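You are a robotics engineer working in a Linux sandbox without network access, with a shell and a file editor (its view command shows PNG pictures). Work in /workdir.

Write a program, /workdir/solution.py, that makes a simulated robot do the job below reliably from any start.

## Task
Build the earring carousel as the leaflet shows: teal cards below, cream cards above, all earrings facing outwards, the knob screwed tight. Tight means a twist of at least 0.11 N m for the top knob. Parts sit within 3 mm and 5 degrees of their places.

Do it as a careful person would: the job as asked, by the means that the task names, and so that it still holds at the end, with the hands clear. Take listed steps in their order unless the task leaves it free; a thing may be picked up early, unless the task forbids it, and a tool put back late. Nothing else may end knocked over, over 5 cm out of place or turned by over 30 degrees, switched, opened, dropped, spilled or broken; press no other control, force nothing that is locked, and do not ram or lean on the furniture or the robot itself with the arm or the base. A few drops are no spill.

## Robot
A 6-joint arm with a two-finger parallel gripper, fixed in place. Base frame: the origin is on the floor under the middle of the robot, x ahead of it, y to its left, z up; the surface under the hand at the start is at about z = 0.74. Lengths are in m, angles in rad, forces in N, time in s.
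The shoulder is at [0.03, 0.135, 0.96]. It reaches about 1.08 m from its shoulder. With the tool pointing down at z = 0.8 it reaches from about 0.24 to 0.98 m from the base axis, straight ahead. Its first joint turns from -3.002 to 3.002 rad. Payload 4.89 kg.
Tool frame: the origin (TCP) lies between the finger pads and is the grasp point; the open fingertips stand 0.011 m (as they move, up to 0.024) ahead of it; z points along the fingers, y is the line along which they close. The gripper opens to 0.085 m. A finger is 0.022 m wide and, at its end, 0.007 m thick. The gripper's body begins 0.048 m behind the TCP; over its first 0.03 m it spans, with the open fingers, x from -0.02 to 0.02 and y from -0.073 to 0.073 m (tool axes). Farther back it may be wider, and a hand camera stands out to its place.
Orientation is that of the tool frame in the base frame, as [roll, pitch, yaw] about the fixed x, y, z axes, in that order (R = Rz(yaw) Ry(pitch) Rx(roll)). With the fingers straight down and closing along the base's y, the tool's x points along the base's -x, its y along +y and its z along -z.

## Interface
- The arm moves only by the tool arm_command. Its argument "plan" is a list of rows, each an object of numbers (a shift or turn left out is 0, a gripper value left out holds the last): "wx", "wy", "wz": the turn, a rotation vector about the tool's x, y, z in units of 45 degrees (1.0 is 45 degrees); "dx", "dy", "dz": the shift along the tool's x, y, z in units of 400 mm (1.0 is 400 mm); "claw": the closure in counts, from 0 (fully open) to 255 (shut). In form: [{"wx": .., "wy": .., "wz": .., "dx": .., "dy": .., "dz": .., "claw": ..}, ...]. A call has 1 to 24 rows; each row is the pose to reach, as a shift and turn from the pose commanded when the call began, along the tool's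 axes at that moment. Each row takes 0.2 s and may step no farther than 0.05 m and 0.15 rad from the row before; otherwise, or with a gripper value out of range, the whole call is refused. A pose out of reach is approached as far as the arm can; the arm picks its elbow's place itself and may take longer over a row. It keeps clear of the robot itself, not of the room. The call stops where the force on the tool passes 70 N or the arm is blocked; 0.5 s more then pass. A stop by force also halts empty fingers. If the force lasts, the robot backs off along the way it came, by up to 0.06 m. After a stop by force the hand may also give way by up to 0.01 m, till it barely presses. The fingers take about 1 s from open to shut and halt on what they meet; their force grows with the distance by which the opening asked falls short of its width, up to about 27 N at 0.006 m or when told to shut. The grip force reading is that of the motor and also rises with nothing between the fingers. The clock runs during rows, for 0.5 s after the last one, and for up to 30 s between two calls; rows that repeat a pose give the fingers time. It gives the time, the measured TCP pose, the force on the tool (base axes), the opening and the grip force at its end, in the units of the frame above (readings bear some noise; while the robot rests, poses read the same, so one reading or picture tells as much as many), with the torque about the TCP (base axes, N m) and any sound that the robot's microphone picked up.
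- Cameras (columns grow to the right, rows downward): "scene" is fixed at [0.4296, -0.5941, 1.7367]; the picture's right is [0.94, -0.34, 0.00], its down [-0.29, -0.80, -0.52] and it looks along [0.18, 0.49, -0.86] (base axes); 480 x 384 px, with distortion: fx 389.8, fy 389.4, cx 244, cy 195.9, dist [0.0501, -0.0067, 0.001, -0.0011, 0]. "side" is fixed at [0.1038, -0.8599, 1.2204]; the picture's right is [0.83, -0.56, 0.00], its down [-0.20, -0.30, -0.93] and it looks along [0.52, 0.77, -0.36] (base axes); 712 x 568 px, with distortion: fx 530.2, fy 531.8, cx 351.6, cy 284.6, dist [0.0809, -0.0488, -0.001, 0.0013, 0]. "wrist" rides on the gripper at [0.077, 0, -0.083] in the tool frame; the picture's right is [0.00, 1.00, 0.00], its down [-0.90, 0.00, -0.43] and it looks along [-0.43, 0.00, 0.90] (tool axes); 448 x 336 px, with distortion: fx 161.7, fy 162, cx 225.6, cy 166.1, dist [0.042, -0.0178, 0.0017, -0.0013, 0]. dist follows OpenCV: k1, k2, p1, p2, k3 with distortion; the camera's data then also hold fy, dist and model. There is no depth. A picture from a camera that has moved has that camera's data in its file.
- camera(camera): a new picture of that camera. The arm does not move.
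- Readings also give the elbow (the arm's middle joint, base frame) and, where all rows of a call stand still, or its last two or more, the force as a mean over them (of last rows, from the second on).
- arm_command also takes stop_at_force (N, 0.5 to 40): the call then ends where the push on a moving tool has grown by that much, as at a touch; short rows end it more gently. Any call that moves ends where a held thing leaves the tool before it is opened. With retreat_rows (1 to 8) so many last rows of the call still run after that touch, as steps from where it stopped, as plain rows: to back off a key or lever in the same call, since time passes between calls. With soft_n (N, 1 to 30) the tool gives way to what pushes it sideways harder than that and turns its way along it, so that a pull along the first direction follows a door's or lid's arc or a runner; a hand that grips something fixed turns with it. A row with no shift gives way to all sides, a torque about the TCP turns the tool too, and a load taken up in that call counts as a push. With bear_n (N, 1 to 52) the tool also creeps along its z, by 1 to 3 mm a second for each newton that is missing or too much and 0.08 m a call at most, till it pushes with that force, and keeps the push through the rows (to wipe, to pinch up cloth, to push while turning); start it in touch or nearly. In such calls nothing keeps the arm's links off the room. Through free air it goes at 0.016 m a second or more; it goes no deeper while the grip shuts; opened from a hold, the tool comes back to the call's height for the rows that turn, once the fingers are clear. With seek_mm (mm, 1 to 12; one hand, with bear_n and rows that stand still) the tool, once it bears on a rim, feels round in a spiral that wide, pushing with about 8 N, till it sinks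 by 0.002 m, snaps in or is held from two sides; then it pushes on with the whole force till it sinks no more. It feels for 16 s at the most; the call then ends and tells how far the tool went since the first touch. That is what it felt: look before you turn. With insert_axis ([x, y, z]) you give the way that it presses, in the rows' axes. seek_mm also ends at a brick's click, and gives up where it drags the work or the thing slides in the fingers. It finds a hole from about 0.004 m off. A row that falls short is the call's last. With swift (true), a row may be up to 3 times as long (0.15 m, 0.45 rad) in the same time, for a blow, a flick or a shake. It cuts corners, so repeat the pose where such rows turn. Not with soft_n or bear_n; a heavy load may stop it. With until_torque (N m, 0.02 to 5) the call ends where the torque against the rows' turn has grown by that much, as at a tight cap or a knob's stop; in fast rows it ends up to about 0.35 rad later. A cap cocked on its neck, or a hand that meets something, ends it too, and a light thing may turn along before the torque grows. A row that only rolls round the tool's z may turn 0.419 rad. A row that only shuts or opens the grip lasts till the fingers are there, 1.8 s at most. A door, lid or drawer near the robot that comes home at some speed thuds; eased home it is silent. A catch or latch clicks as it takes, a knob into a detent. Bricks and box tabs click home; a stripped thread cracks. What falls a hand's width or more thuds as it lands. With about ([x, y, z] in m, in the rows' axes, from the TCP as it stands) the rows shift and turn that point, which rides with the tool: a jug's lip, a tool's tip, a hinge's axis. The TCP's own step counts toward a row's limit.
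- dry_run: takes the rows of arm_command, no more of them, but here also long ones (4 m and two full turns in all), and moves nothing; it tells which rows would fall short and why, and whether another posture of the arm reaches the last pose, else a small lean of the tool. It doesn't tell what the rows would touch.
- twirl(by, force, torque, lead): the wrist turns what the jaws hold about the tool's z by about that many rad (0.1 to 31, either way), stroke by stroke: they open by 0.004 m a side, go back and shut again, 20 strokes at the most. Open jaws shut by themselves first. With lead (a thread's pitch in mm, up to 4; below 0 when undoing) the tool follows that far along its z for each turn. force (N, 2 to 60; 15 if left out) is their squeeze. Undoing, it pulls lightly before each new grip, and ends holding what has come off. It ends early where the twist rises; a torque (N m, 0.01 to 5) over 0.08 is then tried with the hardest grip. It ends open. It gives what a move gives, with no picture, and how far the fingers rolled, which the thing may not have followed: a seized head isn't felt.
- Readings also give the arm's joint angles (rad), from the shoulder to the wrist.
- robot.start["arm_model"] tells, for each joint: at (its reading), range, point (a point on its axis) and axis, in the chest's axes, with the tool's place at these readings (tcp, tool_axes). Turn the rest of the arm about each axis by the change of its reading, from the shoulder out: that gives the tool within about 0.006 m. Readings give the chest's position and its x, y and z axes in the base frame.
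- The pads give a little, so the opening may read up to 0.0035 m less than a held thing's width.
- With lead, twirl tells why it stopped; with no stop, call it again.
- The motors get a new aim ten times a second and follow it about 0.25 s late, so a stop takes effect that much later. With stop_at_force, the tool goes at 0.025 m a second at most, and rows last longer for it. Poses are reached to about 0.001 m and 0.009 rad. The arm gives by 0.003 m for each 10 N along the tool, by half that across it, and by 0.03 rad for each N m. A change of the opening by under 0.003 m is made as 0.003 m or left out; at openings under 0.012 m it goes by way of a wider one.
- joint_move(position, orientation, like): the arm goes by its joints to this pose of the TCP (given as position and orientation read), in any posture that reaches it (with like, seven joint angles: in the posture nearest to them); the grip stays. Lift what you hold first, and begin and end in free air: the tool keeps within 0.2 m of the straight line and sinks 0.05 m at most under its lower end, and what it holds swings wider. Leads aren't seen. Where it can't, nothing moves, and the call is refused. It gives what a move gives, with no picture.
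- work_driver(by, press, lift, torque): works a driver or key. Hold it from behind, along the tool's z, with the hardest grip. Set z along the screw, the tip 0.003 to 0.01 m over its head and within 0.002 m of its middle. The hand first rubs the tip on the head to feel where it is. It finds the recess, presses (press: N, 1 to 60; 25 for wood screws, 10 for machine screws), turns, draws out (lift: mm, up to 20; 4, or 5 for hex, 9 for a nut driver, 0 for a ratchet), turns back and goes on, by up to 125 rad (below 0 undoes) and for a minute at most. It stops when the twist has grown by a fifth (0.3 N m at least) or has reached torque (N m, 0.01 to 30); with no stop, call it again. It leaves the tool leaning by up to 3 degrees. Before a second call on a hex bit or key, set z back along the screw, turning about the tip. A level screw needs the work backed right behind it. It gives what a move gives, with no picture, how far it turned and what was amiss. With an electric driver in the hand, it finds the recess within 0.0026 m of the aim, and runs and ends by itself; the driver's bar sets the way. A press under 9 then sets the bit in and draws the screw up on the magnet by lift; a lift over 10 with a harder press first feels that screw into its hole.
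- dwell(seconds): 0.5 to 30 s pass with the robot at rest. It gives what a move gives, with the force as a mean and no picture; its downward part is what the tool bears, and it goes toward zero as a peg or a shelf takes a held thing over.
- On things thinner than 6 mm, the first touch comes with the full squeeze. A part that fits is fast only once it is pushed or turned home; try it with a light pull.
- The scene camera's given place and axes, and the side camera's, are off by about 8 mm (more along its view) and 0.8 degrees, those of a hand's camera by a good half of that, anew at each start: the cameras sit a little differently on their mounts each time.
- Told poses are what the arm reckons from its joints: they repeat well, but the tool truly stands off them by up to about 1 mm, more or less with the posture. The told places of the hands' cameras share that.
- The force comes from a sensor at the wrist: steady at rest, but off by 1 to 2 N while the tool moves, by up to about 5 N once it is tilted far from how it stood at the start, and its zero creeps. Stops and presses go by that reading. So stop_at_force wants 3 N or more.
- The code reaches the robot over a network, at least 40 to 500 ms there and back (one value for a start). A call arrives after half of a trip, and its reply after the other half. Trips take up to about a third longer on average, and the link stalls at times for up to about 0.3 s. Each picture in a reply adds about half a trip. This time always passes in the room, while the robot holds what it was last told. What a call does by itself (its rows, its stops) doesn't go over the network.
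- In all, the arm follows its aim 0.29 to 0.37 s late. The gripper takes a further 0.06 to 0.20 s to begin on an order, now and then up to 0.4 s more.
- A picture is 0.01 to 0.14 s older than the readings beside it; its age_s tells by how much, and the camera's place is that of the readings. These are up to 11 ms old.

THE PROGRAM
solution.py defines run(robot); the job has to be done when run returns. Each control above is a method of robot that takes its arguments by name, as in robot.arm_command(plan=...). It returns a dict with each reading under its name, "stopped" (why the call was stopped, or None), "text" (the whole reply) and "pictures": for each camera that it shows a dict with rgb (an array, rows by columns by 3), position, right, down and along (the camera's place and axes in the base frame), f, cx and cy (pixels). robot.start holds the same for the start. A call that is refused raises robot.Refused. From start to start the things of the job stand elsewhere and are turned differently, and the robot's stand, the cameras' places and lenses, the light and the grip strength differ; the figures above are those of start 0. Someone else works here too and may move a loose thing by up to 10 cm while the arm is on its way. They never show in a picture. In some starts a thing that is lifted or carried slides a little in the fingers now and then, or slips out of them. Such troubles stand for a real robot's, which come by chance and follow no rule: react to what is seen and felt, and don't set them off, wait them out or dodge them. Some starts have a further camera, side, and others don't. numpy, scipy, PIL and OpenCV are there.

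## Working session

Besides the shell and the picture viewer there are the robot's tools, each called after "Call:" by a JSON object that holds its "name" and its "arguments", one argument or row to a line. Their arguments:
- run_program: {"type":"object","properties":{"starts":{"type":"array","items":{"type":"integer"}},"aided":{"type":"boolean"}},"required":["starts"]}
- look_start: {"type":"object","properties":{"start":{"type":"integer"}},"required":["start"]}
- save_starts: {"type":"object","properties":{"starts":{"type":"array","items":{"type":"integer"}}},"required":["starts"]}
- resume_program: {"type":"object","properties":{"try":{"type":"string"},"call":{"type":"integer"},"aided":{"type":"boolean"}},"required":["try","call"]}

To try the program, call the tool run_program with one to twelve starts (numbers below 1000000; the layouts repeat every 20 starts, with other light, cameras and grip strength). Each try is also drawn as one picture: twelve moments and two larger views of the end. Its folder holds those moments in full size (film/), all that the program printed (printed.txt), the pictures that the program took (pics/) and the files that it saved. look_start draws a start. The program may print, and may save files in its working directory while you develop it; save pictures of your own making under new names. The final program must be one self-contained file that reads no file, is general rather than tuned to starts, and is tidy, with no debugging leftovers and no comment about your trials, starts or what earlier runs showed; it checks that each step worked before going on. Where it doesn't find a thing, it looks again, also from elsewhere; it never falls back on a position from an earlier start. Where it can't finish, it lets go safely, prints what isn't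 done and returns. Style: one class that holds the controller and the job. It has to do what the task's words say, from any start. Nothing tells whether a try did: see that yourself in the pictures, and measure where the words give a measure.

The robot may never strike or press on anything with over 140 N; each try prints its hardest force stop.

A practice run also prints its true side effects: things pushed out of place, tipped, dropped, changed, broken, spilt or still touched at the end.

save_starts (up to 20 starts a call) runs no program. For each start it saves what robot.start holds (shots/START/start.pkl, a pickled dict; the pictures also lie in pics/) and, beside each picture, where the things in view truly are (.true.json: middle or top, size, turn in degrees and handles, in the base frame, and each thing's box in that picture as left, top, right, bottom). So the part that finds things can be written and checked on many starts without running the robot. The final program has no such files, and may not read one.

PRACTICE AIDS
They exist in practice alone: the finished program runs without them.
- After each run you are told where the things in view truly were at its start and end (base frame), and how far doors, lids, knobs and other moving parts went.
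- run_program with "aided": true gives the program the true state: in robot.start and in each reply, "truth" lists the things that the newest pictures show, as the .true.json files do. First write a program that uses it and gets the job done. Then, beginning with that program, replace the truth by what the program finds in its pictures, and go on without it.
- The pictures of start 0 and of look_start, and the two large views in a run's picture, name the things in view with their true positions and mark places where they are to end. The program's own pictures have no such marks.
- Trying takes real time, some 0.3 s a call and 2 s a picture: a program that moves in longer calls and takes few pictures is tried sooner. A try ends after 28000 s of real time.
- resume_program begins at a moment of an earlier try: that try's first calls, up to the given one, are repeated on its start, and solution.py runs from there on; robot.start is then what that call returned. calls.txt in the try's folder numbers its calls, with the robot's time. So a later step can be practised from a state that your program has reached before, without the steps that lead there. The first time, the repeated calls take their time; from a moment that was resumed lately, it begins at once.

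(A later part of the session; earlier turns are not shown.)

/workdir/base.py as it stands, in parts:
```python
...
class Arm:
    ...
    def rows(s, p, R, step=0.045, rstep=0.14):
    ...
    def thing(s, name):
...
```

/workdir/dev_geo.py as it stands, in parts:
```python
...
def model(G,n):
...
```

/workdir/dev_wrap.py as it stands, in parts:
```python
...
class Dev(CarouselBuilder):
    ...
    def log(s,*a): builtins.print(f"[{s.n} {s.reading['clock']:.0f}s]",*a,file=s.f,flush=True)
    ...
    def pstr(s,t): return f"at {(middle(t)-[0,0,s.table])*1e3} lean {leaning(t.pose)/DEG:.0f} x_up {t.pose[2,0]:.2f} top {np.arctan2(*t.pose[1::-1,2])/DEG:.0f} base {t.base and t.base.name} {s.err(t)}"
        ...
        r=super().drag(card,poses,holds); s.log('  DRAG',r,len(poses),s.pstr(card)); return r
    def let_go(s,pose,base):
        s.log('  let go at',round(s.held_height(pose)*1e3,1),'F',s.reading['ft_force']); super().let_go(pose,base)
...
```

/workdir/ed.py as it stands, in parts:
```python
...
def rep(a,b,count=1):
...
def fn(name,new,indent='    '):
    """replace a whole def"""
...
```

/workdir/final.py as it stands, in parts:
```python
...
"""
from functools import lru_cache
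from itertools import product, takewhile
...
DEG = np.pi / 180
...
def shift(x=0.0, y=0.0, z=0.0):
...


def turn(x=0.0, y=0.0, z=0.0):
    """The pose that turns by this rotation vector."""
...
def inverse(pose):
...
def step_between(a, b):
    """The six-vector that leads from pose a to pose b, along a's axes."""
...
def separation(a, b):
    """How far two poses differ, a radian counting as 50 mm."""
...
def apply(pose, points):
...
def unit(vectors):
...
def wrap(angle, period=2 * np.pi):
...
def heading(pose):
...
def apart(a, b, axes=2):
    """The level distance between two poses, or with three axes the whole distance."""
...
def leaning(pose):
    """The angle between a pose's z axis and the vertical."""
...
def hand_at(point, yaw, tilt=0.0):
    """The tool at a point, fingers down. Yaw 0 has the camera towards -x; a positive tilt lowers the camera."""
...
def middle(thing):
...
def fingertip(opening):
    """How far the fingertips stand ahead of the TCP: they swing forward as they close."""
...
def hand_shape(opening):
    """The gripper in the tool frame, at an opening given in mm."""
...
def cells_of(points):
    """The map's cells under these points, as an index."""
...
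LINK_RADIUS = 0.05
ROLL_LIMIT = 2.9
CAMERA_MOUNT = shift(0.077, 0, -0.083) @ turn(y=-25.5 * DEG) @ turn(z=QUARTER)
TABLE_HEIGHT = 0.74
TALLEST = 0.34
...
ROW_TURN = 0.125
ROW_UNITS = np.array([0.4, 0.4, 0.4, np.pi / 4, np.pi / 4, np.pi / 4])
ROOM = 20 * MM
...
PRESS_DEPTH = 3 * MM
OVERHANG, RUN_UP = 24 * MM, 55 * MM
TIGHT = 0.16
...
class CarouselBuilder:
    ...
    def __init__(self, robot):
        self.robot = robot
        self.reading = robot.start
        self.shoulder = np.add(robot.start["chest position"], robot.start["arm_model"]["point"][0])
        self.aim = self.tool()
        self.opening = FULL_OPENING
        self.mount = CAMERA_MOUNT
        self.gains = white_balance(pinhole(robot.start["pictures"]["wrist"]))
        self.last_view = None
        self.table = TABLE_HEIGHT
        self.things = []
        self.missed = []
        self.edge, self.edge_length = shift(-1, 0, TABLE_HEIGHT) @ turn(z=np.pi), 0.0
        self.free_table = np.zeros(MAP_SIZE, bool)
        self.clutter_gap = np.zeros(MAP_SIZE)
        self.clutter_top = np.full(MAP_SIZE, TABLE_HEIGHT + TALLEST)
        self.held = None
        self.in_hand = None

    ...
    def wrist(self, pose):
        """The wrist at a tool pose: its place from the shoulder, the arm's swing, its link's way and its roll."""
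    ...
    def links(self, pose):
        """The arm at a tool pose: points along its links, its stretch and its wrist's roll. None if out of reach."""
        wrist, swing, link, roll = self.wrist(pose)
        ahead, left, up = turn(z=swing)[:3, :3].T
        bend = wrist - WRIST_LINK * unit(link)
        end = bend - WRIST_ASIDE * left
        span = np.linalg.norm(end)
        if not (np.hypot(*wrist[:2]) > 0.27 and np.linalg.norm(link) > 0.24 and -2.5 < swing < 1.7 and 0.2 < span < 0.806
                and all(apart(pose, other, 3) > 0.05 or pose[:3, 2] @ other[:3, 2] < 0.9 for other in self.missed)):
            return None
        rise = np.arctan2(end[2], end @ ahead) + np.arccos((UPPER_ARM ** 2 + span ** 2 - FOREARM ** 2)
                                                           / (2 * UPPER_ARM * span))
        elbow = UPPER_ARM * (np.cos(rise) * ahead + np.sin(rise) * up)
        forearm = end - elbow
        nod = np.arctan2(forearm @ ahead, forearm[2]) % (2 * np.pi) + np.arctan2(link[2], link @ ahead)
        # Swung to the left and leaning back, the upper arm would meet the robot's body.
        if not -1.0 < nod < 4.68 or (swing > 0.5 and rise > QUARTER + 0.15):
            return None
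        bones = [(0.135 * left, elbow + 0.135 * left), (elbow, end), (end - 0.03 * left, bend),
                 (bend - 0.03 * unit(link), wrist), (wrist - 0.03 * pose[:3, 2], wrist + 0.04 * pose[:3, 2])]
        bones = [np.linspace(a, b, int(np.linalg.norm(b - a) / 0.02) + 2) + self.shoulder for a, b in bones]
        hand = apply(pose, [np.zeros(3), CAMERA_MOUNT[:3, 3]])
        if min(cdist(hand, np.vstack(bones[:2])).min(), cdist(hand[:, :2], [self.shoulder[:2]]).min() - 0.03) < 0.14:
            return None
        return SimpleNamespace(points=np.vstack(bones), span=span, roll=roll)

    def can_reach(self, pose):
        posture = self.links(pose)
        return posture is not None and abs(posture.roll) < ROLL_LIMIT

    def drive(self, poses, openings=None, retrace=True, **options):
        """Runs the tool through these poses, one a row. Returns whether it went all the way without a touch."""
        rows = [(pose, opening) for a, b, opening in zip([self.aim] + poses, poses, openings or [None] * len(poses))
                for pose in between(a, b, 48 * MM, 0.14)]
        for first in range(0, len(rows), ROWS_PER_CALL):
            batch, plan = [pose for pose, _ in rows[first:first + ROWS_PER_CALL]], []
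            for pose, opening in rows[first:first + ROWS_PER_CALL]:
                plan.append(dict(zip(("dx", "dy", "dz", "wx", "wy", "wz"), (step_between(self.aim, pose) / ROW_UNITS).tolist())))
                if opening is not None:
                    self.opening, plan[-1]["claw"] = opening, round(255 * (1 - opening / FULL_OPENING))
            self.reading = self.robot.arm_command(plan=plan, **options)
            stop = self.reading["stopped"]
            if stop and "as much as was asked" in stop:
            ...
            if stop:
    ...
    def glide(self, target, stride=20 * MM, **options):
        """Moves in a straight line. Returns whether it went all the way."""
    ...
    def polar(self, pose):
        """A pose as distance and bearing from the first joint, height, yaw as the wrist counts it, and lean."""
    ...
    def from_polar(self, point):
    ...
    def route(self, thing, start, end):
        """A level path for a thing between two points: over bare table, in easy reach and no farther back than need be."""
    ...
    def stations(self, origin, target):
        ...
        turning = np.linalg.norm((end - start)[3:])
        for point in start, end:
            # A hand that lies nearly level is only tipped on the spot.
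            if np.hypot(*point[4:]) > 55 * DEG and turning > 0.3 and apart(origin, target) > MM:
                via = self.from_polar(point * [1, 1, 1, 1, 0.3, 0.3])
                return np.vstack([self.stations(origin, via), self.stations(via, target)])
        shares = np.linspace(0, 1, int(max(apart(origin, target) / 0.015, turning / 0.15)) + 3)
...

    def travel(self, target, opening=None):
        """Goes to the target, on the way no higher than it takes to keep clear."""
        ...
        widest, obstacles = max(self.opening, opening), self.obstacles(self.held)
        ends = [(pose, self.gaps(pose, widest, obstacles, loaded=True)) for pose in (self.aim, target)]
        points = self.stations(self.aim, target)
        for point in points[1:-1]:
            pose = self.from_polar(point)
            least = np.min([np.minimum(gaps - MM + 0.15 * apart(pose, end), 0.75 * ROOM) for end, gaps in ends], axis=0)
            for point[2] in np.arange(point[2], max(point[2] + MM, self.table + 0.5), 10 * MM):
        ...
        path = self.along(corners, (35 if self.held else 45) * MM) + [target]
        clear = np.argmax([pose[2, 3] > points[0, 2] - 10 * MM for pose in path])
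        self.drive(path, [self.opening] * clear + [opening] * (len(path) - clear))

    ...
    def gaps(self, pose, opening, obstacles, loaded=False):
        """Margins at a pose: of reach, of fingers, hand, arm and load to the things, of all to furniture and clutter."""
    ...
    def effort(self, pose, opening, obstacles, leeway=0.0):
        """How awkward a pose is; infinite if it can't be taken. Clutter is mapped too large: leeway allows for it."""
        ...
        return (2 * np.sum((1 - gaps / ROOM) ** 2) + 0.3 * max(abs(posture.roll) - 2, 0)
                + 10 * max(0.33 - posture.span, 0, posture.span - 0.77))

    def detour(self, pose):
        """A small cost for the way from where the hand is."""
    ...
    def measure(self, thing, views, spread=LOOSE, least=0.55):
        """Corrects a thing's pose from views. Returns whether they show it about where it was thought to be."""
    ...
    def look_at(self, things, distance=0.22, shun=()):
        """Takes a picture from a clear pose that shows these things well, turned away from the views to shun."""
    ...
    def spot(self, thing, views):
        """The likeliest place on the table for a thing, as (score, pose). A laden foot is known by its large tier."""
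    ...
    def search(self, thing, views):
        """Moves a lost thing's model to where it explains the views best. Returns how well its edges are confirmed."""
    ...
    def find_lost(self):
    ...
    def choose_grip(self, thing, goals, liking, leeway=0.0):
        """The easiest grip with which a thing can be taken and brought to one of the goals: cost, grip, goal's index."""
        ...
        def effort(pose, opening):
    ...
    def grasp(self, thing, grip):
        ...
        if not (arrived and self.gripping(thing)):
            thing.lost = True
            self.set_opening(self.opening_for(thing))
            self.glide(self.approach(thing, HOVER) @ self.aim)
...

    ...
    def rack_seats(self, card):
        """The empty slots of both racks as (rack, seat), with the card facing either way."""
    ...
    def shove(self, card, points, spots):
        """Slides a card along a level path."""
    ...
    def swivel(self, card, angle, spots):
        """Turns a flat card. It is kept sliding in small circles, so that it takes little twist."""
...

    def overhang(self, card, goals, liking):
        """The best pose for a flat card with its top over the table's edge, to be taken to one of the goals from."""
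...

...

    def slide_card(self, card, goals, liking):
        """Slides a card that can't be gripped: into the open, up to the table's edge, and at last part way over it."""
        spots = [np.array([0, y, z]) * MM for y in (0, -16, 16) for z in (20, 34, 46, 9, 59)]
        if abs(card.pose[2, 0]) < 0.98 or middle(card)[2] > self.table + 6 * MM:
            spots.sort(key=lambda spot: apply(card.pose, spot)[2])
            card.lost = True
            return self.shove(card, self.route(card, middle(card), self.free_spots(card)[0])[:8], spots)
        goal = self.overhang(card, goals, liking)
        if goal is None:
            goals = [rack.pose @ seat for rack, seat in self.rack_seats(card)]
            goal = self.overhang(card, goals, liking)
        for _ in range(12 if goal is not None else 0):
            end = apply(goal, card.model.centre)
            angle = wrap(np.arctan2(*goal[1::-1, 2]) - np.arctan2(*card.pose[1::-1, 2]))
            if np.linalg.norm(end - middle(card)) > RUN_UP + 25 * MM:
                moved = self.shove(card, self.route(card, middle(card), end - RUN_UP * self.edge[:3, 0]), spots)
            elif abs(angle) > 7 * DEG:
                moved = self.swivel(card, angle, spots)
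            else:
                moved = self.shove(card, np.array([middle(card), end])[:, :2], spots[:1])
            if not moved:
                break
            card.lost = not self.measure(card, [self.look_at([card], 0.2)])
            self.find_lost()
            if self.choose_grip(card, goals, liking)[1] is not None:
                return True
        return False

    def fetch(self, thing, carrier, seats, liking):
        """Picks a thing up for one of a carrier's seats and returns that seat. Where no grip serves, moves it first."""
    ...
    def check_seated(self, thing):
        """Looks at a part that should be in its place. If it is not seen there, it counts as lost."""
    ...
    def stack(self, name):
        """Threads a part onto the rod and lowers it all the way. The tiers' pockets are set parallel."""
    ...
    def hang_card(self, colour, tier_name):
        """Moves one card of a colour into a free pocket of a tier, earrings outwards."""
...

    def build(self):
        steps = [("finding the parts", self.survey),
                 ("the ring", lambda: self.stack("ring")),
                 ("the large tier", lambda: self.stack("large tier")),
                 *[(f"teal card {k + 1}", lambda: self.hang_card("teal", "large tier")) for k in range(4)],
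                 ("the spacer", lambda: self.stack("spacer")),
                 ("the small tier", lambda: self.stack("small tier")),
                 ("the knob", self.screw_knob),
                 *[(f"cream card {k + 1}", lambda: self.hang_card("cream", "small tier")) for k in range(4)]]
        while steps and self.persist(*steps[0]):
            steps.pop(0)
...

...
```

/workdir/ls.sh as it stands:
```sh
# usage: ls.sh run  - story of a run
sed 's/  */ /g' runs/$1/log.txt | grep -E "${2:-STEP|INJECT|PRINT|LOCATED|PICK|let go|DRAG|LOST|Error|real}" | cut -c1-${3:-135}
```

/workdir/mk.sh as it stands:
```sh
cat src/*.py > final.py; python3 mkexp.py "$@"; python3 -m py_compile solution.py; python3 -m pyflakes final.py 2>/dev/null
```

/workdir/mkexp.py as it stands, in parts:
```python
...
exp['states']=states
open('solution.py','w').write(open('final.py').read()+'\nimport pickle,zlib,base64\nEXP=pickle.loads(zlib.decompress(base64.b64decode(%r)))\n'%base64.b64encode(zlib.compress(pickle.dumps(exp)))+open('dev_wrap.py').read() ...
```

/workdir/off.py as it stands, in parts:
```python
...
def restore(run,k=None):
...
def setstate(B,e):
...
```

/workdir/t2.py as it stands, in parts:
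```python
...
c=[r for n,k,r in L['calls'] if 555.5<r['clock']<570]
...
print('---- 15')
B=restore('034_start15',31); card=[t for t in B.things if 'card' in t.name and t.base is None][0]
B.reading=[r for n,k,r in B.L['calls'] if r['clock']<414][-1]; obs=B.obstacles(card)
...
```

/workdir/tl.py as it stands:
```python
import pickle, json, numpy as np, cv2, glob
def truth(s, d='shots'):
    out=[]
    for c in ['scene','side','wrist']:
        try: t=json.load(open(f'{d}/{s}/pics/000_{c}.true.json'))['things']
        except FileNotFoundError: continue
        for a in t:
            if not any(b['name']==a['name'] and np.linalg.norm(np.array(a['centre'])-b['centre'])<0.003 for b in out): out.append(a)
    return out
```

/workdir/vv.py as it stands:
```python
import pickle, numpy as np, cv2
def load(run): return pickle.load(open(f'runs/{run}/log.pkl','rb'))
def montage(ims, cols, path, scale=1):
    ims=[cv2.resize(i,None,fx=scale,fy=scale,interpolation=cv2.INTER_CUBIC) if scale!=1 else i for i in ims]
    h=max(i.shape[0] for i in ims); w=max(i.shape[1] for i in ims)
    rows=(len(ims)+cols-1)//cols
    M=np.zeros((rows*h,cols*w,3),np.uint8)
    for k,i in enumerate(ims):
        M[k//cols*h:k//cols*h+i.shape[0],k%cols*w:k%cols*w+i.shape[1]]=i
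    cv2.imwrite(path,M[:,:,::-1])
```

```bash
cd /workdir && grep -v STOP runs/035_start15/log.txt | cut -c1-160; cat > t4.py <<'EOF'
exec(open('off.py').read())
import re
B=restore('034_start15',22); res=pickle.load(open('runs/035_start15/dry.pkl','rb'))
print(len(res), sum(r[-1]=='None' for r in res))
for xe,y,sk,roll,path,r in res:
    if r not in('None','[]','') and 'every' not in r:
        k=int(re.search(r'\d+',r).group()); p=path[min(k,len(path)-1)]; w,sw,l,ro=B.wrist(p); L=B.links(p)
        print(xe,y,sk,roll,re.sub(r'; short.*','',r)[:90],'| swing',round(sw,2),'span',L and round(L.span,2),'lean',round(180-leaning(p)/DEG))
EOF
python3 t4.py | head -70
```

```text
[154 410s] SLIP dir 0 [-0.7  0.7  0. ] [0.9, 3.3, 7.3]
[159 422s] SLIP dir -180 [-0.3  0.7  0.1] [0.9, -3.2, 6.9]
[165 442s] SLIP dir 90 [ 0.  -0.3  0. ] [-0.3, 4.1, 7.8]
[170 454s] SLIP dir -89 [ 0.   0.4 -0.1] [-0.5, -3.6, 6.2]
[175 469s] SLIP dir 180 [-0.5  0.7 -0.3] [0.8, 3.8, 7.8]
[180 481s] SLIP dir 1 [0.  0.9 0.1] [-0.4, -3.3, 6.5]
[183 490s] touch 0.7639093245859436 [0.1, -0.5, -0.4]
[184 495s] EDGE 0.0 -1 [  3. -61.   0.] [ -0.4 -88.3   0.1] [0.5, -0.1, -0.4]
[187 502s] touch 0.7637887067231287 [-0.3, -0.6, -0.6]
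[188 507s] EDGE 0.0 1 [ 0. 60.  0.] [-0.2 87.9  0.1] [0.4, -0.7, -1.0]
[191 516s] touch 0.7635941138331463 [0.2, 0.0, 0.2]
[192 522s] EDGE 0.025 -1 [  0. -65.   0.] [  0.  -87.4   0. ] [0.4, 0.2, -1.3]
[195 528s] touch 0.7638904503680096 [0.4, -0.2, -0.2]
[196 534s] EDGE 0.025 1 [ 0. 65.  0.] [ 0.  88.1 -0.1] [0.6, -1.1, -1.4]
[197 535s] real 332 cpu 66 pics 0
149 98
0.22 -0.45 0 1 row 12, 13, 14, 15, 16, 17, 18, 19, 20, 21, 22, 23, 24 (row 12: the arm would meet the rob | swing -1.97 span 0.34 lean 34
0.22 -0.45 0 -1 row 16, 17, 18, 19, 20, 21, 22, 23, 24 (row 16: the arm would meet the robot's body | swing -2.01 span 0.34 lean 41
0.22 -0.45 15 1 row 13, 14, 15, 16, 17, 18, 19, 20, 21, 22, 23, 24 (row 13: the arm would meet the robot's | swing -1.97 span 0.39 lean 41
0.22 -0.45 15 -1 row 16, 17, 18, 19, 20, 21, 22, 23, 24 (row 16: the arm would meet the robot's body | swing -2.0 span 0.41 lean 48
0.22 -0.36 0 1 row 10, 11, 12, 13, 14, 15, 16, 17, 18, 19, 20, 21, 22, 23 (row 10: the arm would meet the | swing -2.0 span 0.24 lean 27
0.22 -0.36 0 -1 row 14, 15, 16, 17, 18, 19, 20, 21, 22, 23, 24 (row 14: the arm would meet the robot's bod | swing -1.93 span 0.25 lean 26
0.22 -0.36 15 1 row 10, 11, 12, 13, 14, 15, 16, 17, 18, 19, 20, 21, 22, 23 (row 10: the arm would meet the | swing -1.96 span 0.27 lean 27
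0.22 -0.36 15 -1 row 15, 16, 17, 18, 19, 20, 21, 22, 23, 24 (row 15: the arm would meet the robot's body | swing -2.01 span 0.29 lean 34
0.22 -0.36 30 1 row 12, 13, 14, 15, 16, 17, 18, 19, 20, 21, 22, 23 (row 12: the arm would meet the robot's | swing -1.98 span 0.34 lean 40
0.22 -0.36 30 -1 row 16, 17, 18, 19, 20, 21, 22, 23, 24 (row 16: the arm would meet the robot's body | swing -2.01 span 0.36 lean 48
0.22 -0.36 45 1 row 14, 15, 16, 17, 18, 19, 20, 21, 22, 23, 24 (row 14: the arm would meet the robot's bod | swing -1.92 span 0.4 lean 48
0.22 -0.36 45 -1 row 16, 17, 18, 19, 20, 21, 22, 23, 24 (row 16: the arm would meet the robot's body | swing -1.93 span 0.42 lean 55
0.22 -0.28 15 1 row 10, 11, 12, 13, 14, 15, 16, 17, 18, 19, 20, 21, 22, 23 (row 10: the arm would meet the | swing -2.03 span 0.2 lean 27
0.22 -0.28 15 -1 row 14, 15, 16, 17, 18, 19, 20, 21, 22, 23, 24 (row 14: the arm would meet the robot's bod | swing -2.03 span 0.2 lean 27
0.22 -0.28 30 1 row 10, 11, 12, 13, 14, 15, 16, 17, 18, 19, 20, 21, 22, 23 (row 10: the arm would meet the | swing -1.99 span 0.22 lean 27
0.22 -0.28 30 -1 row 14, 15, 16, 17, 18, 19, 20, 21, 22, 23, 24 (row 14: the arm would meet the robot's bod | swing -1.99 span 0.22 lean 27
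0.22 -0.28 45 1 row 12, 13, 14, 15, 16, 17, 18, 19, 20, 21, 22, 23, 24 (row 12: the arm would meet the rob | swing -1.94 span 0.27 lean 35
0.22 -0.28 45 -1 row 14, 15, 16, 17, 18, 19, 20, 21, 22, 23, 24 (row 14: the arm would meet the robot's bod | swing -1.94 span 0.27 lean 34
0.22 -0.28 55 1 row 13, 14, 16, 17, 18, 19, 20, 21, 22, 23, 24 (row 13: the arm would meet the robot's bod | swing -1.88 span 0.29 lean 34
0.22 -0.28 55 -1 row 16, 17, 18, 19, 20, 21, 22, 23, 24 (row 16: the arm would meet the robot's body | swing -1.92 span 0.36 lean 54
0.22 0.28 30 -1 row 18, 21, 22, 23, 24 (row 18: the arm would meet the robot's body | swing 1.45 span 0.28 lean 54
0.22 0.36 30 -1 row 18, 19, 20, 21, 22, 23, 24 (row 18: joint 6 at its end (1 is at the shoulder) | swing 1.47 span 0.36 lean 54
0.22 0.45 30 -1 row 18, 19, 20, 21, 22, 23, 24 (row 18: joint 6 at its end (1 is at the shoulder) | swing 1.49 span 0.45 lean 54
0.22 0.55 30 -1 row 19 (row 19: joint 6 at its end (1 is at the shoulder) | swing 1.54 span 0.59 lean 68
0.29 -0.36 0 1 row 11, 12, 13, 14, 15, 16, 17, 18, 19, 20, 21, 22 (row 11: the arm would meet the robot's | swing -1.94 span 0.24 lean 41
0.29 -0.36 0 -1 row 17, 18, 19, 20, 21, 22, 23, 24 (row 17: the arm would meet the robot's body | swing -2.04 span 0.26 lean 54
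0.29 -0.36 15 1 row 13, 14, 15, 16, 17, 18, 19, 20, 21, 22 (row 13: the arm would meet the robot's body | swing -1.97 span 0.32 lean 55
0.29 -0.36 15 -1 row 17, 18, 19, 20, 21, 22, 23, 24 (row 17: the arm would meet the robot's body | swing -1.97 span 0.32 lean 54
0.29 -0.28 15 1 row 10, 11, 12, 13, 14, 15, 16, 17, 18, 19, 20, 21 (row 10: the arm would meet the robot's | swing -1.96 span 0.21 lean 40
0.29 -0.28 15 -1 row 16, 17, 18, 19, 20, 21, 22, 23, 24 (row 16: the arm would meet the robot's body | swing -2.02 span 0.22 lean 48
0.29 -0.28 30 1 row 13, 14, 15, 16, 17, 18, 19, 20, 21, 22, 23 (row 13: the arm would meet the robot's bod | swing -1.92 span 0.27 lean 48
0.29 -0.28 30 -1 row 16, 17, 18, 19, 20, 21, 22, 23, 24 (row 16: the arm would meet the robot's body | swing -1.92 span 0.27 lean 48
0.29 -0.2 30 -1 row 17, 18, 19, 20, 21, 22, 23, 24 (row 17: the arm would meet the robot's body | swing -2.08 span 0.22 lean 60
0.29 -0.2 45 1 row 15, 16, 17, 18, 19, 20, 21, 22, 23, 24 (row 15: the arm would meet the robot's body | swing -1.91 span 0.26 lean 56
0.29 -0.2 45 -1 row 16, 17, 18, 19, 20, 21, 22, 23, 24 (row 16: the arm would meet the robot's body | swing -1.9 span 0.25 lean 53
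0.29 -0.2 55 1 row 18, 19, 20, 21, 22, 23, 24 (row 18: the arm would meet the robot's body | swing -1.84 span 0.35 lean 75
0.29 0.2 45 -1 row 20, 21, 22, 23, 24 (row 20: the arm would meet the robot's body | swing 1.26 span 0.35 lean 89
0.29 0.28 45 -1 row 21, 22, 23, 24 (row 21: the arm would meet the robot's body | swing 1.32 span 0.44 lean 87
0.29 0.36 30 -1 row 15, 18, 19, 20, 21, 22, 23, 24 (row 15: the arm would meet the robot's body | swing 1.32 span None lean 55
0.29 0.45 30 -1 row 13, 14, 15, 16, 17, 18, 19, 20, 21, 22, 23, 24 (row 13: joint 6 at its end (1 is at th | swing 1.31 span 0.5 lean 44
0.29 0.55 30 -1 row 14, 15, 16, 17, 18, 19, 20, 21, 22, 23, 24 (row 14: joint 6 at its end (1 is at the sh | swing 1.39 span 0.65 lean 52
0.37 -0.36 0 -1 row 16 (row 16: joint 6 at its end (1 is at the shoulder) | swing -1.71 span 0.25 lean 40
0.37 -0.28 15 1 row 14, 15, 16, 17, 18, 19, 20, 21 (row 14: the arm would meet the robot's body | swing -1.9 span 0.26 lean 69
0.37 -0.28 15 -1 row 19, 20, 21, 22, 23 (row 19: the arm would meet the robot's body | swing -1.92 span 0.28 lean 75
0.37 -0.2 30 -1 row 19, 20, 21, 22, 23 (row 19: the arm would meet the robot's body | swing -1.88 span 0.27 lean 75
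0.37 -0.2 45 1 row 19, 20, 21, 22, 23, 24 (row 19: the arm would meet the robot's body | swing -1.74 span 0.36 lean 90
0.37 0.2 55 -1 row 15, 16, 17, 18, 19, 20, 21, 22, 23, 24 (row 15: the arm would meet the robot's body | swing 0.9 span None lean 54
0.37 0.28 45 -1 row 17, 18, 19, 20, 21, 22, 23, 24 (row 17: the arm would meet the robot's body | swing 1.14 span None lean 84
0.37 0.28 55 -1 row 21, 22, 23, 24 (row 21: the arm would meet the robot's body | swing 1.11 span 0.49 lean 90
0.37 0.36 45 -1 row 18, 19, 20, 21, 22, 23, 24 (row 18: the arm would meet the robot's body | swing 1.19 span 0.48 lean 73
0.37 0.55 0 1 row 23, 24 (row 23: the arm would meet the robot's body | swing 1.28 span 0.62 lean 90
```

```bash
cd /workdir && cat > t4.py <<'EOF'
exec(open('off.py').read())
import re
B=restore('034_start15',22); res=pickle.load(open('runs/035_start15/dry.pkl','rb'))
def feat(p):
    wrist,swing,link,roll=B.wrist(p); ahead,left,up=turn(z=swing)[:3,:3].T
    bend=wrist-WRIST_LINK*unit(link); end=bend-WRIST_ASIDE*left; span=np.linalg.norm(end)
    rise=np.arctan2(end[2],end@ahead)+np.arccos((UPPER_ARM**2+span**2-FOREARM**2)/(2*UPPER_ARM*span))
    elbow=UPPER_ARM*(np.cos(rise)*ahead+np.sin(rise)*up)
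    fore=np.linspace(elbow,end,20)+B.shoulder; upper=np.linspace(0.135*left,elbow+0.135*left,20)+B.shoulder
    cam=apply(p,[CAMERA_MOUNT[:3,3]]); grip=apply(p,[[0,0,-z] for z in (0,0.05,0.1,0.15)])
    return np.array([swing,span,rise,p[:3,2]@left,unit(link)[2],cdist(cam,fore).min(),cdist(cam,upper).min(),cdist(grip,fore).min(),np.hypot(*(cam[0,:2]-B.shoulder[:2])),np.hypot(*wrist[:2]),np.hypot(*end[:2])])
print('swing span rise h.left linkz cam-fore cam-upper grip-fore cam-axis wrist end')
good=[]
for xe,y,sk,roll,path,r in res:
    if r!='None' and 'every' not in r:
        k=int(re.search(r'\d+',r).group())-1; good+=[feat(p) for p in path[:k]]
        if y>0 or feat(path[k])[0]>-1.88: print(xe,y,sk,roll,'j6' if 'joint 6' in r else 'body',feat(path[k]))
    else: good+=[feat(p) for p in path]
good=np.array(good); print(good.min(0),good.max(0))
print(good[np.argsort(good[:,3])[:12]])
print([(xe,y,sk,roll) for xe,y,sk,roll,p,r in res if r=='None' and xe<0.3])
pickle.dump(good,open('/tmp/good.pkl','wb'))
EOF
python3 t4.py
```

```text
swing span rise h.left linkz cam-fore cam-upper grip-fore cam-axis wrist end
0.22 -0.36 0 1 body [-1.87  0.22  1.29  0.4  -0.11  0.23  0.26  0.21  0.29  0.34  0.22]
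0.22 -0.36 0 -1 body [-1.85  0.26  1.28  0.36 -0.22  0.31  0.42  0.21  0.45  0.37  0.25]
0.22 -0.36 15 1 body [-1.85  0.25  1.29  0.37 -0.2   0.22  0.28  0.21  0.29  0.37  0.25]
0.22 -0.28 55 1 body [-1.86  0.26  1.29  0.14 -0.44  0.2   0.3   0.19  0.27  0.37  0.26]
0.22 0.28 30 -1 body [ 1.41  0.26  1.06 -0.69 -0.35  0.15  0.3   0.14  0.24  0.37  0.26]
0.22 0.36 30 -1 j6 [ 1.44  0.34  1.01 -0.68 -0.38  0.16  0.37  0.14  0.32  0.45  0.34]
0.22 0.45 30 -1 j6 [ 1.46  0.44  0.92 -0.67 -0.39  0.16  0.43  0.14  0.41  0.54  0.44]
0.22 0.55 30 -1 j6 [ 1.5   0.55  0.74 -0.72 -0.51  0.16  0.48  0.13  0.52  0.65  0.55]
0.29 -0.36 0 1 body [-1.88  0.24  1.15  0.54 -0.2   0.24  0.29  0.22  0.3   0.36  0.24]
0.29 -0.28 15 1 body [-1.87  0.2   1.25  0.46 -0.33  0.23  0.24  0.21  0.24  0.32  0.2 ]
0.29 -0.28 30 -1 body [-1.88  0.25  1.21  0.44 -0.54  0.31  0.37  0.21  0.4   0.36  0.25]
0.29 -0.2 45 -1 body [-1.87  0.23  1.31  0.34 -0.68  0.31  0.3   0.21  0.34  0.33  0.23]
0.29 -0.2 55 1 body [-1.84  0.32  1.02  0.31 -0.92  0.22  0.26  0.2   0.22  0.39  0.32]
0.29 0.2 45 -1 body [ 1.24  0.29  1.03 -0.87 -0.86  0.15  0.28  0.12  0.21  0.37  0.29]
0.29 0.28 45 -1 body [ 1.31  0.41  0.76 -0.85 -0.96  0.17  0.36  0.12  0.29  0.45  0.4 ]
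0.29 0.36 30 -1 body [ 1.23  0.54  1.72 -0.63 -0.15  0.14  0.38  0.14  0.34  0.45  0.33]
0.29 0.45 30 -1 j6 [ 1.3   0.46  1.32 -0.65 -0.22  0.15  0.4   0.14  0.42  0.53  0.42]
0.29 0.55 30 -1 j6 [ 1.38  0.6   1.18 -0.72 -0.35  0.15  0.44  0.13  0.52  0.64  0.54]
0.37 -0.36 0 -1 j6 [-1.57  0.26  1.13  0.45 -0.    0.3   0.46  0.21  0.48  0.38  0.26]
0.37 -0.28 15 1 body [-1.87  0.24  1.    0.75 -0.71  0.26  0.26  0.23  0.27  0.34  0.24]
0.37 -0.28 15 -1 body [-1.87  0.24  1.01  0.74 -0.69  0.33  0.38  0.23  0.42  0.34  0.24]
0.37 -0.2 30 -1 body [-1.85  0.24  0.97  0.64 -0.87  0.32  0.34  0.22  0.37  0.32  0.24]
0.37 -0.2 45 1 body [-1.74  0.34  0.94  0.57 -0.99  0.25  0.24  0.22  0.24  0.38  0.34]
0.37 0.2 55 -1 body [ 0.8   0.52  1.92 -0.65 -0.16  0.14  0.35  0.14  0.25  0.36  0.24]
0.37 0.28 45 -1 body [ 1.12  0.55  1.64 -0.9  -0.74  0.12  0.35  0.12  0.31  0.45  0.36]
0.37 0.28 55 -1 body [ 1.1   0.45  0.73 -0.87 -0.95  0.17  0.39  0.12  0.33  0.49  0.44]
0.37 0.36 45 -1 body [ 1.19  0.54  1.41 -0.87 -0.74  0.14  0.37  0.12  0.38  0.53  0.44]
0.37 0.55 0 1 body [ 1.35  0.62  0.13 -0.98  1.    0.13  0.38  0.06  0.65  0.55  0.54]
[-2.07  0.2   0.18 -0.97 -1.    0.13  0.19  0.07  0.19  0.3   0.18] [1.51 0.77 1.8  0.97 0.98 0.33 0.6  0.24 0.72 0.76 0.75]
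[[ 1.35  0.6   0.18 -0.97  0.98  0.15  0.4   0.07  0.65  0.55  0.51]
 [ 1.34  0.55  0.29 -0.96  0.83  0.17  0.43  0.1   0.65  0.55  0.48]
 [ 1.32  0.48  0.51 -0.89  0.52  0.2   0.5   0.12  0.65  0.55  0.45]
 [ 1.11  0.4   0.69 -0.88 -1.    0.18  0.34  0.12  0.24  0.4   0.38]
 [ 1.11  0.57  0.55 -0.88 -1.    0.18  0.42  0.12  0.42  0.57  0.56]
 [ 1.28  0.53  0.59 -0.88 -1.    0.18  0.4   0.12  0.37  0.53  0.52]
 [ 1.18  0.59  1.45 -0.86 -0.72  0.13  0.37  0.12  0.38  0.53  0.44]
 [ 1.17  0.56  0.56 -0.85 -1.    0.18  0.41  0.12  0.4   0.57  0.55]
 [ 1.17  0.56  0.56 -0.85 -1.    0.18  0.41  0.12  0.4   0.57  0.55]
 [ 1.36  0.53  0.59 -0.84 -1.    0.18  0.4   0.12  0.37  0.53  0.52]
 [ 1.36  0.52  0.63 -0.84 -1.    0.18  0.4   0.12  0.37  0.53  0.51]
 [ 1.36  0.72  0.31 -0.84 -1.    0.18  0.39  0.12  0.56  0.72  0.71]]
[(0.22, -0.55, 0, 1), (0.22, -0.55, 0, -1), (0.22, -0.55, 15, 1), (0.22, -0.55, 15, -1), (0.22, -0.55, 30, 1), (0.22, -0.55, 30, -1), (0.22, -0.55, 45, 1), (0.22, -0.55, 45, -1), (0.22, -0.55, 55, 1), (0.22, -0.55, 55, -1), (0.22, -0.45, 30, 1), (0.22, -0.45, 30, -1), (0.22, -0.45, 45, 1), (0.22, -0.45, 45, -1), (0.22, -0.45, 55, 1), (0.22, -0.45, 55, -1), (0.22, -0.36, 55, 1), (0.22, -0.36, 55, -1), (0.22, 0.28, 45, -1), (0.22, 0.28, 55, -1), (0.22, 0.36, 45, -1), (0.22, 0.36, 55, -1), (0.22, 0.45, 45, -1), (0.22, 0.45, 55, -1), (0.22, 0.55, 45, -1), (0.22, 0.55, 55, -1), (0.29, -0.55, 0, 1), (0.29, -0.55, 0, -1), (0.29, -0.55, 15, 1), (0.29, -0.55, 15, -1), (0.29, -0.55, 30, 1), (0.29, -0.55, 30, -1), (0.29, -0.55, 45, 1), (0.29, -0.55, 45, -1), (0.29, -0.55, 55, 1), (0.29, -0.55, 55, -1), (0.29, -0.45, 0, 1), (0.29, -0.45, 0, -1), (0.29, -0.45, 15, 1), (0.29, -0.45, 15, -1), (0.29, -0.45, 30, 1), (0.29, -0.45, 30, -1), (0.29, -0.45, 45, 1), (0.29, -0.45,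 45, -1), (0.29, -0.45, 55, 1), (0.29, -0.45, 55, -1), (0.29, -0.36, 30, 1), (0.29, -0.36, 30, -1), (0.29, -0.36, 45, 1), (0.29, -0.36, 45, -1), (0.29, -0.36, 55, 1), (0.29, -0.36, 55, -1), (0.29, -0.28, 45, 1), (0.29, -0.28, 45, -1), (0.29, -0.28, 55, 1), (0.29, -0.28, 55, -1), (0.29, -0.2, 55, -1), (0.29, 0.2, 55, -1), (0.29, 0.28, 55, -1), (0.29, 0.36, 45, -1), (0.29, 0.36, 55, -1), (0.29, 0.55, 45, -1), (0.29, 0.55, 55, -1)]
```

```bash
cd /workdir && cat > p1.py <<'EOF'
exec(open('ed.py').read())
rep('''        # Swung to the left and leaning back, the upper arm would meet the robot's body.
        if not -1.0 < nod < 4.68 or (swing > 0.5 and rise > QUARTER + 0.15):
            return None
''','''        # Swung to the left and leaning back, or far to the right and folded, the arm would meet the robot's body.
        if not -1.0 < nod < 4.68 or (swing > 0.5 and rise > QUARTER + 0.15) or (swing < -1.7 and end @ ahead < 0.42):
            return None
''')
rep("return SimpleNamespace(points=np.vstack(bones), span=span, roll=roll)","return SimpleNamespace(points=np.vstack(bones), span=span, roll=roll, fold=-pose[:3, 2] @ left)")
fn('can_reach','''
def can_reach(self, pose):
    """Whether the arm can take a pose. A hand that lies nearly level must also be able to tip there on the spot."""
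    shares = (0.65, 0.3) if leaning(pose @ DOWN) > LEVEL else ()
    postures = (self.links(option) for option in [pose] + [self.less_tipped(pose, share) for share in shares])
    return all(posture and abs(posture.roll) < ROLL_LIMIT for posture in postures)

def less_tipped(self, pose, share):
    return self.from_polar(self.polar(pose) * [1, 1, 1, 1, share, share])

def plan_for(self, poses):
    """The rows that lead to these poses from the one last commanded."""
    return [dict(zip(ROW_KEYS, (step_between(self.aim, pose) / ROW_UNITS).tolist())) for pose in poses]
''')
rep('''            batch, plan = [pose for pose, _ in rows[first:first + ROWS_PER_CALL]], []
            for pose, opening in rows[first:first + ROWS_PER_CALL]:
                plan.append(dict(zip(("dx", "dy", "dz", "wx", "wy", "wz"), (step_between(self.aim, pose) / ROW_UNITS).tolist())))
                if opening is not None:
                    self.opening, plan[-1]["claw"] = opening, round(255 * (1 - opening / FULL_OPENING))
''','''            batch, widths = map(list, zip(*rows[first:first + ROWS_PER_CALL]))
            plan = self.plan_for(batch)
            for row, opening in zip(plan, widths):
                if opening is not None:
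                    self.opening, row["claw"] = opening, round(255 * (1 - opening / FULL_OPENING))
''')
rep("ROW_UNITS = np","ROW_KEYS = (\"dx\", \"dy\", \"dz\", \"wx\", \"wy\", \"wz\")\nROW_UNITS = np")
rep("ROLL_LIMIT = 2.9\n","ROLL_LIMIT = 2.9\nLEVEL = 55 * DEG\n")
rep('''        for point in start, end:
            # A hand that lies nearly level is only tipped on the spot.
            if np.hypot(*point[4:]) > 55 * DEG and turning > 0.3 and apart(origin, target) > MM:
                via = self.from_polar(point * [1, 1, 1, 1, 0.3, 0.3])
''','''        for pose in origin, target:
            if leaning(pose @ DOWN) > LEVEL and turning > 0.3 and apart(origin, target) > MM:
                via = self.less_tipped(pose, 0.3)
''')
rep('''        ends = [(pose, self.gaps(pose, widest, obstacles, loaded=True)) for pose in (self.aim, target)]
''','''        ends = [(pose, self.gaps(pose, width, obstacles, loaded=True))
                for pose, width in ((self.aim, self.opening), (target, opening))]
''')
rep("np.minimum(gaps - MM + 0.15 * apart(pose, end), 0.75 * ROOM)","np.minimum(gaps - MM + 0.15 * separation(pose, end), 0.75 * ROOM)")
rep('''        clear = np.argmax([pose[2, 3] > points[0, 2] - 10 * MM for pose in path])
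''','''        if max(leaning(pose @ DOWN) for pose in path) > LEVEL:
            self.rehearse(path)
        clear = np.argmax([pose[2, 3] > points[0, 2] - 10 * MM for pose in path])
''')
rep('''    def travel(self, target, opening=None):''','''    def rehearse(self, path):
        """Has the robot check a path without moving. The end of one that falls short is shunned from then on."""
        poses = path[::-(len(path) // ROWS_PER_CALL + 1)][::-1]
        if self.robot.dry_run(plan=self.plan_for(poses)).get("would fall short"):
            self.missed.append(path[-1])
            raise RuntimeError("the arm can't get there")

    def travel(self, target, opening=None):''')
rep("+ 10 * max(0.33 - posture.span, 0, posture.span - 0.77))","+ 10 * max(0.33 - posture.span, 0, posture.span - 0.77, posture.fold - 0.65))")
EOF
python3 p1.py; cat > t5.py <<'EOF'
exec(open('off.py').read())
B=restore('034_start15',22); res=pickle.load(open('runs/035_start15/dry.pkl','rb'))
import collections; c=collections.Counter()
for xe,y,sk,roll,path,r in res:
    ok=B.can_reach(path[-1]) and B.can_reach(path[-2]); c[y>0,ok,r=='None']+=1
    if ok and r!='None': print(xe,y,sk,roll,r[:5],r[r.find('('):][:40],round(B.links(path[-1]).fold,2))
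print(c)
EOF
python3 t5.py; python3 t2.py | head -8
```

```text
0.22 0.45 30 -1 row 1 (row 18: joint 6 at its end (1 is at the 0.9
0.22 0.55 30 -1 row 1 (row 19: joint 6 at its end (1 is at the 0.9
0.29 0.28 45 -1 row 2 (row 21: the arm would meet the robot's  0.9
Counter({(False, True, True): 53, (False, False, False): 37, (False, False, True): 30, (True, True, True): 14, (True, False, False): 11, (True, True, False): 3, (True, False, True): 1})
[20.    0.6   1.16 20.   20.   20.   20.  ]
[ 0.63 -0.15  0.91 -2.78 -0.   -0.52] 0.013 [20. 20. 11. 20. 20. 20. 20.]
[ 0.63 -0.15  0.97 -2.72 -0.   -0.52] 0.085 [20. 20. 20. 20. 20. 20. 20.]
[ 0.63 -0.16  0.97 -2.47 -0.   -0.51] 0.085 [20. 20. 20. 20. 20. 20. 20.]
[ 0.63 -0.16  0.96 -2.23 -0.   -0.51] 0.085 [20. 20. 20. 20. 20. 20. 20.]
[ 0.63 -0.16  0.95 -1.98 -0.   -0.5 ] 0.085 [20. 20. 20. 20. 20. 20. 20.]
[ 0.63 -0.16  0.94 -1.74 -0.   -0.5 ] 0.085 [20. 20. 20. 20. 20. 20. 20.]
[ 0.63 -0.17  0.94 -1.49 -0.   -0.5 ] 0.085 [20. 20. 20. 20. 20. 20. 20.]Traceback (most recent call last):
  File "/workdir/t2.py", line 21, in <module>
    B.travel(B.approach(card,HOVER)@card.pose@g,0.02)
             ~~~~~~~~~~~~~~~~~~~~~~~~~~~~~~~~^~
ValueError: matmul: Input operand 1 does not have enough dimensions (has 0, gufunc core with signature (n?,k),(k,m?)->(n?,m?) requires 1)
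```

```bash
cd /workdir && cat > p1.py <<'EOF'
exec(open('ed.py').read())
rep("if max(leaning(pose @ DOWN) for pose in path) > LEVEL:","if leaning(target @ DOWN) > LEVEL:")
rep('''    def overhang(self, card, goals, liking):''','''    def strokes(self, card):
        """Level strokes against a card's rim, as (cost, fingertip's frame), the most promising first."""
        obstacles, room, skin = self.obstacles(card), self.room(card), apply(card.pose, card.model.skin)
        found = []
        for bearing in YAWS:
            way = turn(z=bearing)[:3, 0]
            rubbing = np.mean([np.sum(obstacles.query(skin + way * run + [0, 0, MM], distance_upper_bound=3 * MM)[0] < 1)
                               for run in np.arange(5, 50, 8) * MM])
            cost = rubbing / 8 - min(room[cells_of(middle(card) + STROKE * way)], 50 * MM) / (25 * MM)
            if apply(inverse(self.edge), middle(card) + STROKE * way)[0] > -30 * MM:
                continue
            for aside, depth in product(np.arange(-24, 25, 8) * MM, (9 * MM, 4 * MM)):
                frame = shift(*middle(card)[:2]) @ turn(z=bearing) @ shift(y=aside)
                band = apply(inverse(frame), skin)
                band = band[np.abs(band[:, 1]) < 6 * MM]
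                if len(band):
                    rim = band[band[:, 0] < band[:, 0].min() + 4 * MM]
                    frame = frame @ shift(rim[:, 0].min(), 0, max(rim[:, 2].max() - depth, self.table))
                    tried = sum(separation(frame, other) < 25 * MM for other in self.poked)
                    found.append((cost + abs(aside) / (15 * MM) + 4 * MM / depth + 2 * tried, frame))
        return sorted(found, key=lambda stroke: stroke[0])

    def poke(self, card):
        """Pushes a card by its rim with the shut fingers, the way that frees it best. Returns whether there was one."""
        obstacles, own, hand = self.obstacles(card), cKDTree(apply(card.pose, card.model.skin)), hand_shape(0)

        def clear(pose, others, points):
            return others.query(apply(pose, points), distance_upper_bound=ROOM)[0].min() > 2.5 * MM

        def passable(pose):
            return clear(pose, obstacles, hand.fingers) and np.isfinite(self.effort(pose, 0.0, obstacles, 20 * MM))

        best = np.inf, None, None
        for (cost, frame), tilt, yaw in product(self.strokes(card), TILTS[[0, 3, 4]], YAWS[::4]):
            cost += 2 * abs(tilt)
            if cost < best[0]:
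                lowest = hand_at([0, 0, 0], yaw, tilt) @ shift(np.sign(tilt) * 11 * MM, 0, -fingertip(0))
                path = [frame @ shift(run) @ lowest for run in np.arange(-20 * MM, STROKE, 8 * MM)]
                path = list(takewhile(passable, path)) if clear(path[0], own, np.vstack([hand.fingers, hand.body])) else []
                if len(path) > 3 and passable(shift(z=HOVER / 2) @ path[0]):
                    cost += 3 - len(path) / 4 + self.detour(path[0])
                    best = min(best, (cost, frame, path), key=lambda option: option[0])
        _, frame, path = best
        if path:
            self.poked.append(frame)
            self.travel(shift(z=HOVER / 2) @ path[0], 0.0)
            self.glide(path[0], 3 * MM, stop_at_force=3)
            self.glide(self.aim @ inverse(path[0]) @ path[-1], 4 * MM, stop_at_force=5)
            card.pose, card.lost = shift(*(self.aim - frame)[:2, 3]) @ card.pose, True
            self.glide(shift(*-4 * MM * frame[:3, 0]) @ self.aim)
            self.rise(HOVER)
        return bool(path)

    def overhang(self, card, goals, liking):''')
fn('slide_card','''
def slide_card(self, card, goals, liking):
    """Slides a card that can't be gripped: into the open, up to the table's edge, and at last part way over it."""
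    if apply(card.pose, card.model.skin)[:, 2].max() > self.table + 5 * MM:
        return self.poke(card)
    goal = self.overhang(card, goals, liking)
    if goal is None:
        goals = [rack.pose @ seat for rack, seat in self.rack_seats(card)]
        goal = self.overhang(card, goals, liking)
    spots = [np.array([0, y, z]) * MM for y in (0, -16, 16) for z in (34, 20, 48, 9, 59)]
    for _ in range(12 if goal is not None else 0):
        start, end = card.pose, apply(goal, card.model.centre)
        angle = wrap(np.arctan2(*goal[1::-1, 2]) - np.arctan2(*card.pose[1::-1, 2]))
        if np.linalg.norm(end - middle(card)) > RUN_UP + 25 * MM:
            moved = self.shove(card, self.route(card, middle(card), end - RUN_UP * self.edge[:3, 0]), spots)
        elif abs(angle) > 7 * DEG:
            moved = self.swivel(card, angle, spots)
        else:
            moved = self.shove(card, np.array([middle(card), end])[:, :2], spots[1:2])
        if moved:
            planned = separation(start, card.pose)
            card.lost = not self.measure(card, [self.look_at([card], 0.2)])
            self.find_lost()
            if self.choose_grip(card, goals, liking)[1] is not None:
                return True
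        if not moved or separation(start, card.pose) < 0.3 * planned - 5 * MM:
            return self.poke(card)
    return False
''')
rep("OVERHANG, RUN_UP = 24 * MM, 55 * MM","OVERHANG, RUN_UP, STROKE = 24 * MM, 55 * MM, 70 * MM")
rep("        self.missed = []\n","        self.missed, self.poked = [], []\n")
rep('''    def build(self):
        steps = [("finding the parts", self.survey),
                 ("the ring", lambda: self.stack("ring")),
                 ("the large tier", lambda: self.stack("large tier")),
                 *[(f"teal card {k + 1}", lambda: self.hang_card("teal", "large tier")) for k in range(4)],
                 ("the spacer", lambda: self.stack("spacer")),
                 ("the small tier", lambda: self.stack("small tier")),
                 ("the knob", self.screw_knob),
                 *[(f"cream card {k + 1}", lambda: self.hang_card("cream", "small tier")) for k in range(4)]]
''','''    def review(self, colour, tier_name):
        """Looks over a tier's cards once more, and hangs again any that has come out."""
        for card in self.things:
            if card.name == f"{colour} card":
                if card.done:
                    self.check_seated(card)
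                else:
                    self.hang_card(colour, tier_name)

    def build(self):
        teal, cream = ("teal", "large tier"), ("cream", "small tier")
        steps = [("finding the parts", self.survey),
                 ("the ring", partial(self.stack, "ring")),
                 ("the large tier", partial(self.stack, "large tier")),
                 *[(f"teal card {k + 1}", partial(self.hang_card, *teal)) for k in range(4)],
                 ("the check of the teal cards", partial(self.review, *teal)),
                 ("the spacer", partial(self.stack, "spacer")),
                 ("the small tier", partial(self.stack, "small tier")),
                 ("the knob", self.screw_knob),
                 *[(f"cream card {k + 1}", partial(self.hang_card, *cream)) for k in range(4)],
                 ("the check of the cream cards", partial(self.review, *cream))]
''')
rep('''        thing.lost = True
        raise RuntimeError(f"the {thing.name} is not seen in its place")''','''        thing.lost, thing.done = True, False
        raise RuntimeError(f"the {thing.name} is not seen in its place")''')
rep("from functools import lru_cache","from functools import lru_cache, partial")
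EOF
python3 p1.py; cat > t6.py <<'EOF'
exec(open('off.py').read())
for run,k in (('034_start3',18),('034_start3',20),('034_start16',14),('034_start15',23)):
    B=restore(run,k); card=[t for t in B.things if 'card' in t.name and t.base is None][0]
    T=B.L['views'][k]['truth']
    # the pose located just before
    setstate(B,B.L['views'][k-1]); card=[t for t in B.things if 'card' in t.name and t.base is None][0]; card.lost=False
    print(run,middle(card),leaning(card.pose)/DEG,card.pose[2,0])
    B.travel=lambda p,o=None: (print('travel',B.polar(p)),setattr(B,'aim',p)); B.glide=lambda p,*a,**k:(print('glide',(p[:3,3]-[0,0,B.table])*1e3),setattr(B,'aim',p)); B.rise=lambda *a:None
    t=time.time(); S=B.strokes(card); print([(round(c,1),round(heading(f)/DEG)) for c,f in S[:60:6]]); print(B.poke(card),round(time.time()-t,1),heading(B.poked[-1])/DEG,B.poked[-1][:3,3])
EOF
python3 t6.py
```

```text
034_start3 [0.75 0.03 0.75] 84.14610150090833 -0.9306276589311911
[(np.float64(-0.8), 135), (np.float64(0.2), -113), (np.float64(0.3), 135), (np.float64(0.7), -113), (np.float64(0.8), 135), (np.float64(1.2), -135), (np.float64(1.3), -90), (np.float64(1.4), 158), (np.float64(1.7), -135), (np.float64(1.9), -90)]
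travel [ 0.7   0.13  0.8  -0.    0.    0.  ]
glide [749.28  90.07  35.64]
glide [749.28   2.07  35.64]
glide [749.28   6.07  35.64]
True 1.0 -90.00000000000001 [0.75 0.07 0.75]
034_start3 [0.74 0.03 0.75] 92.14539882982142 0.9694210402878743
[(np.float64(-0.8), 112), (np.float64(-0.0), -90), (np.float64(0.3), 112), (np.float64(0.5), -90), (np.float64(0.8), -113), (np.float64(0.8), 112), (np.float64(1.1), -90), (np.float64(1.3), -113), (np.float64(1.5), 158), (np.float64(1.6), -90)]
travel [ 0.68 -0.03  0.78 -2.75  0.    0.  ]
glide [739.3  -22.49  24.24]
glide [705.62  58.81  24.24]
glide [707.15  55.12  24.24]
True 0.7 112.5 [ 0.73 -0.    0.74]
034_start16 [ 0.63 -0.01  0.77] 36.74063883159228 0.5981546359913492
[(np.float64(-1.6), 135), (np.float64(-1.0), 135), (np.float64(-1.0), -158), (np.float64(-0.9), 90), (np.float64(-0.9), -135), (np.float64(-0.5), 180), (np.float64(-0.5), 158), (np.float64(-0.4), 90), (np.float64(-0.4), 112), (np.float64(0.0), 135)]
travel [ 0.62  0.02  0.83 -1.18  0.    0.  ]
glide [678.59  11.99  74.48]
glide [597.29 -21.68  74.48]
glide [600.98 -20.15  74.48]
True 1.1 -157.50000000000003 [0.66 0.   0.79]
034_start15 [ 0.44 -0.06  0.74] 90.0 1.0
[(np.float64(-1.6), 45), (np.float64(-1.6), 180), (np.float64(-1.6), -45), (np.float64(-1.0), 90), (np.float64(-1.0), 158), (np.float64(-1.0), -135), (np.float64(-1.0), -67), (np.float64(-1.0), 112), (np.float64(-1.0), -113), (np.float64(-0.7), 0)]
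travel [ 0.38 -0.28  0.78 -1.96  0.    0.  ]
glide [ 424.53 -104.18   24.24]
glide [458.2  -22.88  24.24]
glide [456.67 -26.58  24.24]
True 4.2 67.5 [ 0.43 -0.09  0.74]
```

```bash
cd /workdir && cat > p1.py <<'EOF'
exec(open('ed.py').read())
rep('''                 ("the check of the teal cards", partial(self.review, *teal)),
                 ("the spacer", partial(self.stack, "spacer")),
''','''                 ("the spacer", partial(self.stack, "spacer")),
                 ("the check of the teal cards", partial(self.review, *teal)),
''')
s=open('dev_wrap.py').read()
s=s.replace("    def let_go(s,","""    def poke(s,card):
        b=s.pstr(card); r=super().poke(card); s.log('  POKE',r,r and (round(heading(s.poked[-1])/DEG),(s.poked[-1][:3,3]-[0,0,s.table])*1e3),'from',b[:60]); return r
    def rehearse(s,path):
        s.log('  rehearse',path[-1][:3,3]*1e3); super().rehearse(path)
    def let_go(s,""")
open('dev_wrap.py','w').write(s)
EOF
python3 p1.py; sed -i 's/LOCATED|PICK|let go|DRAG|/LOCATED|PICK|let go|DRAG|POKE|/' ls.sh; sh mk.sh "dict(steps=1,limit=160)" 034_start16:13:3 034_start3:17:4
```

```text
034_start16:13:3 view 13 call 52 skip 3
034_start3:17:4 view 17 call 69 skip 4
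```

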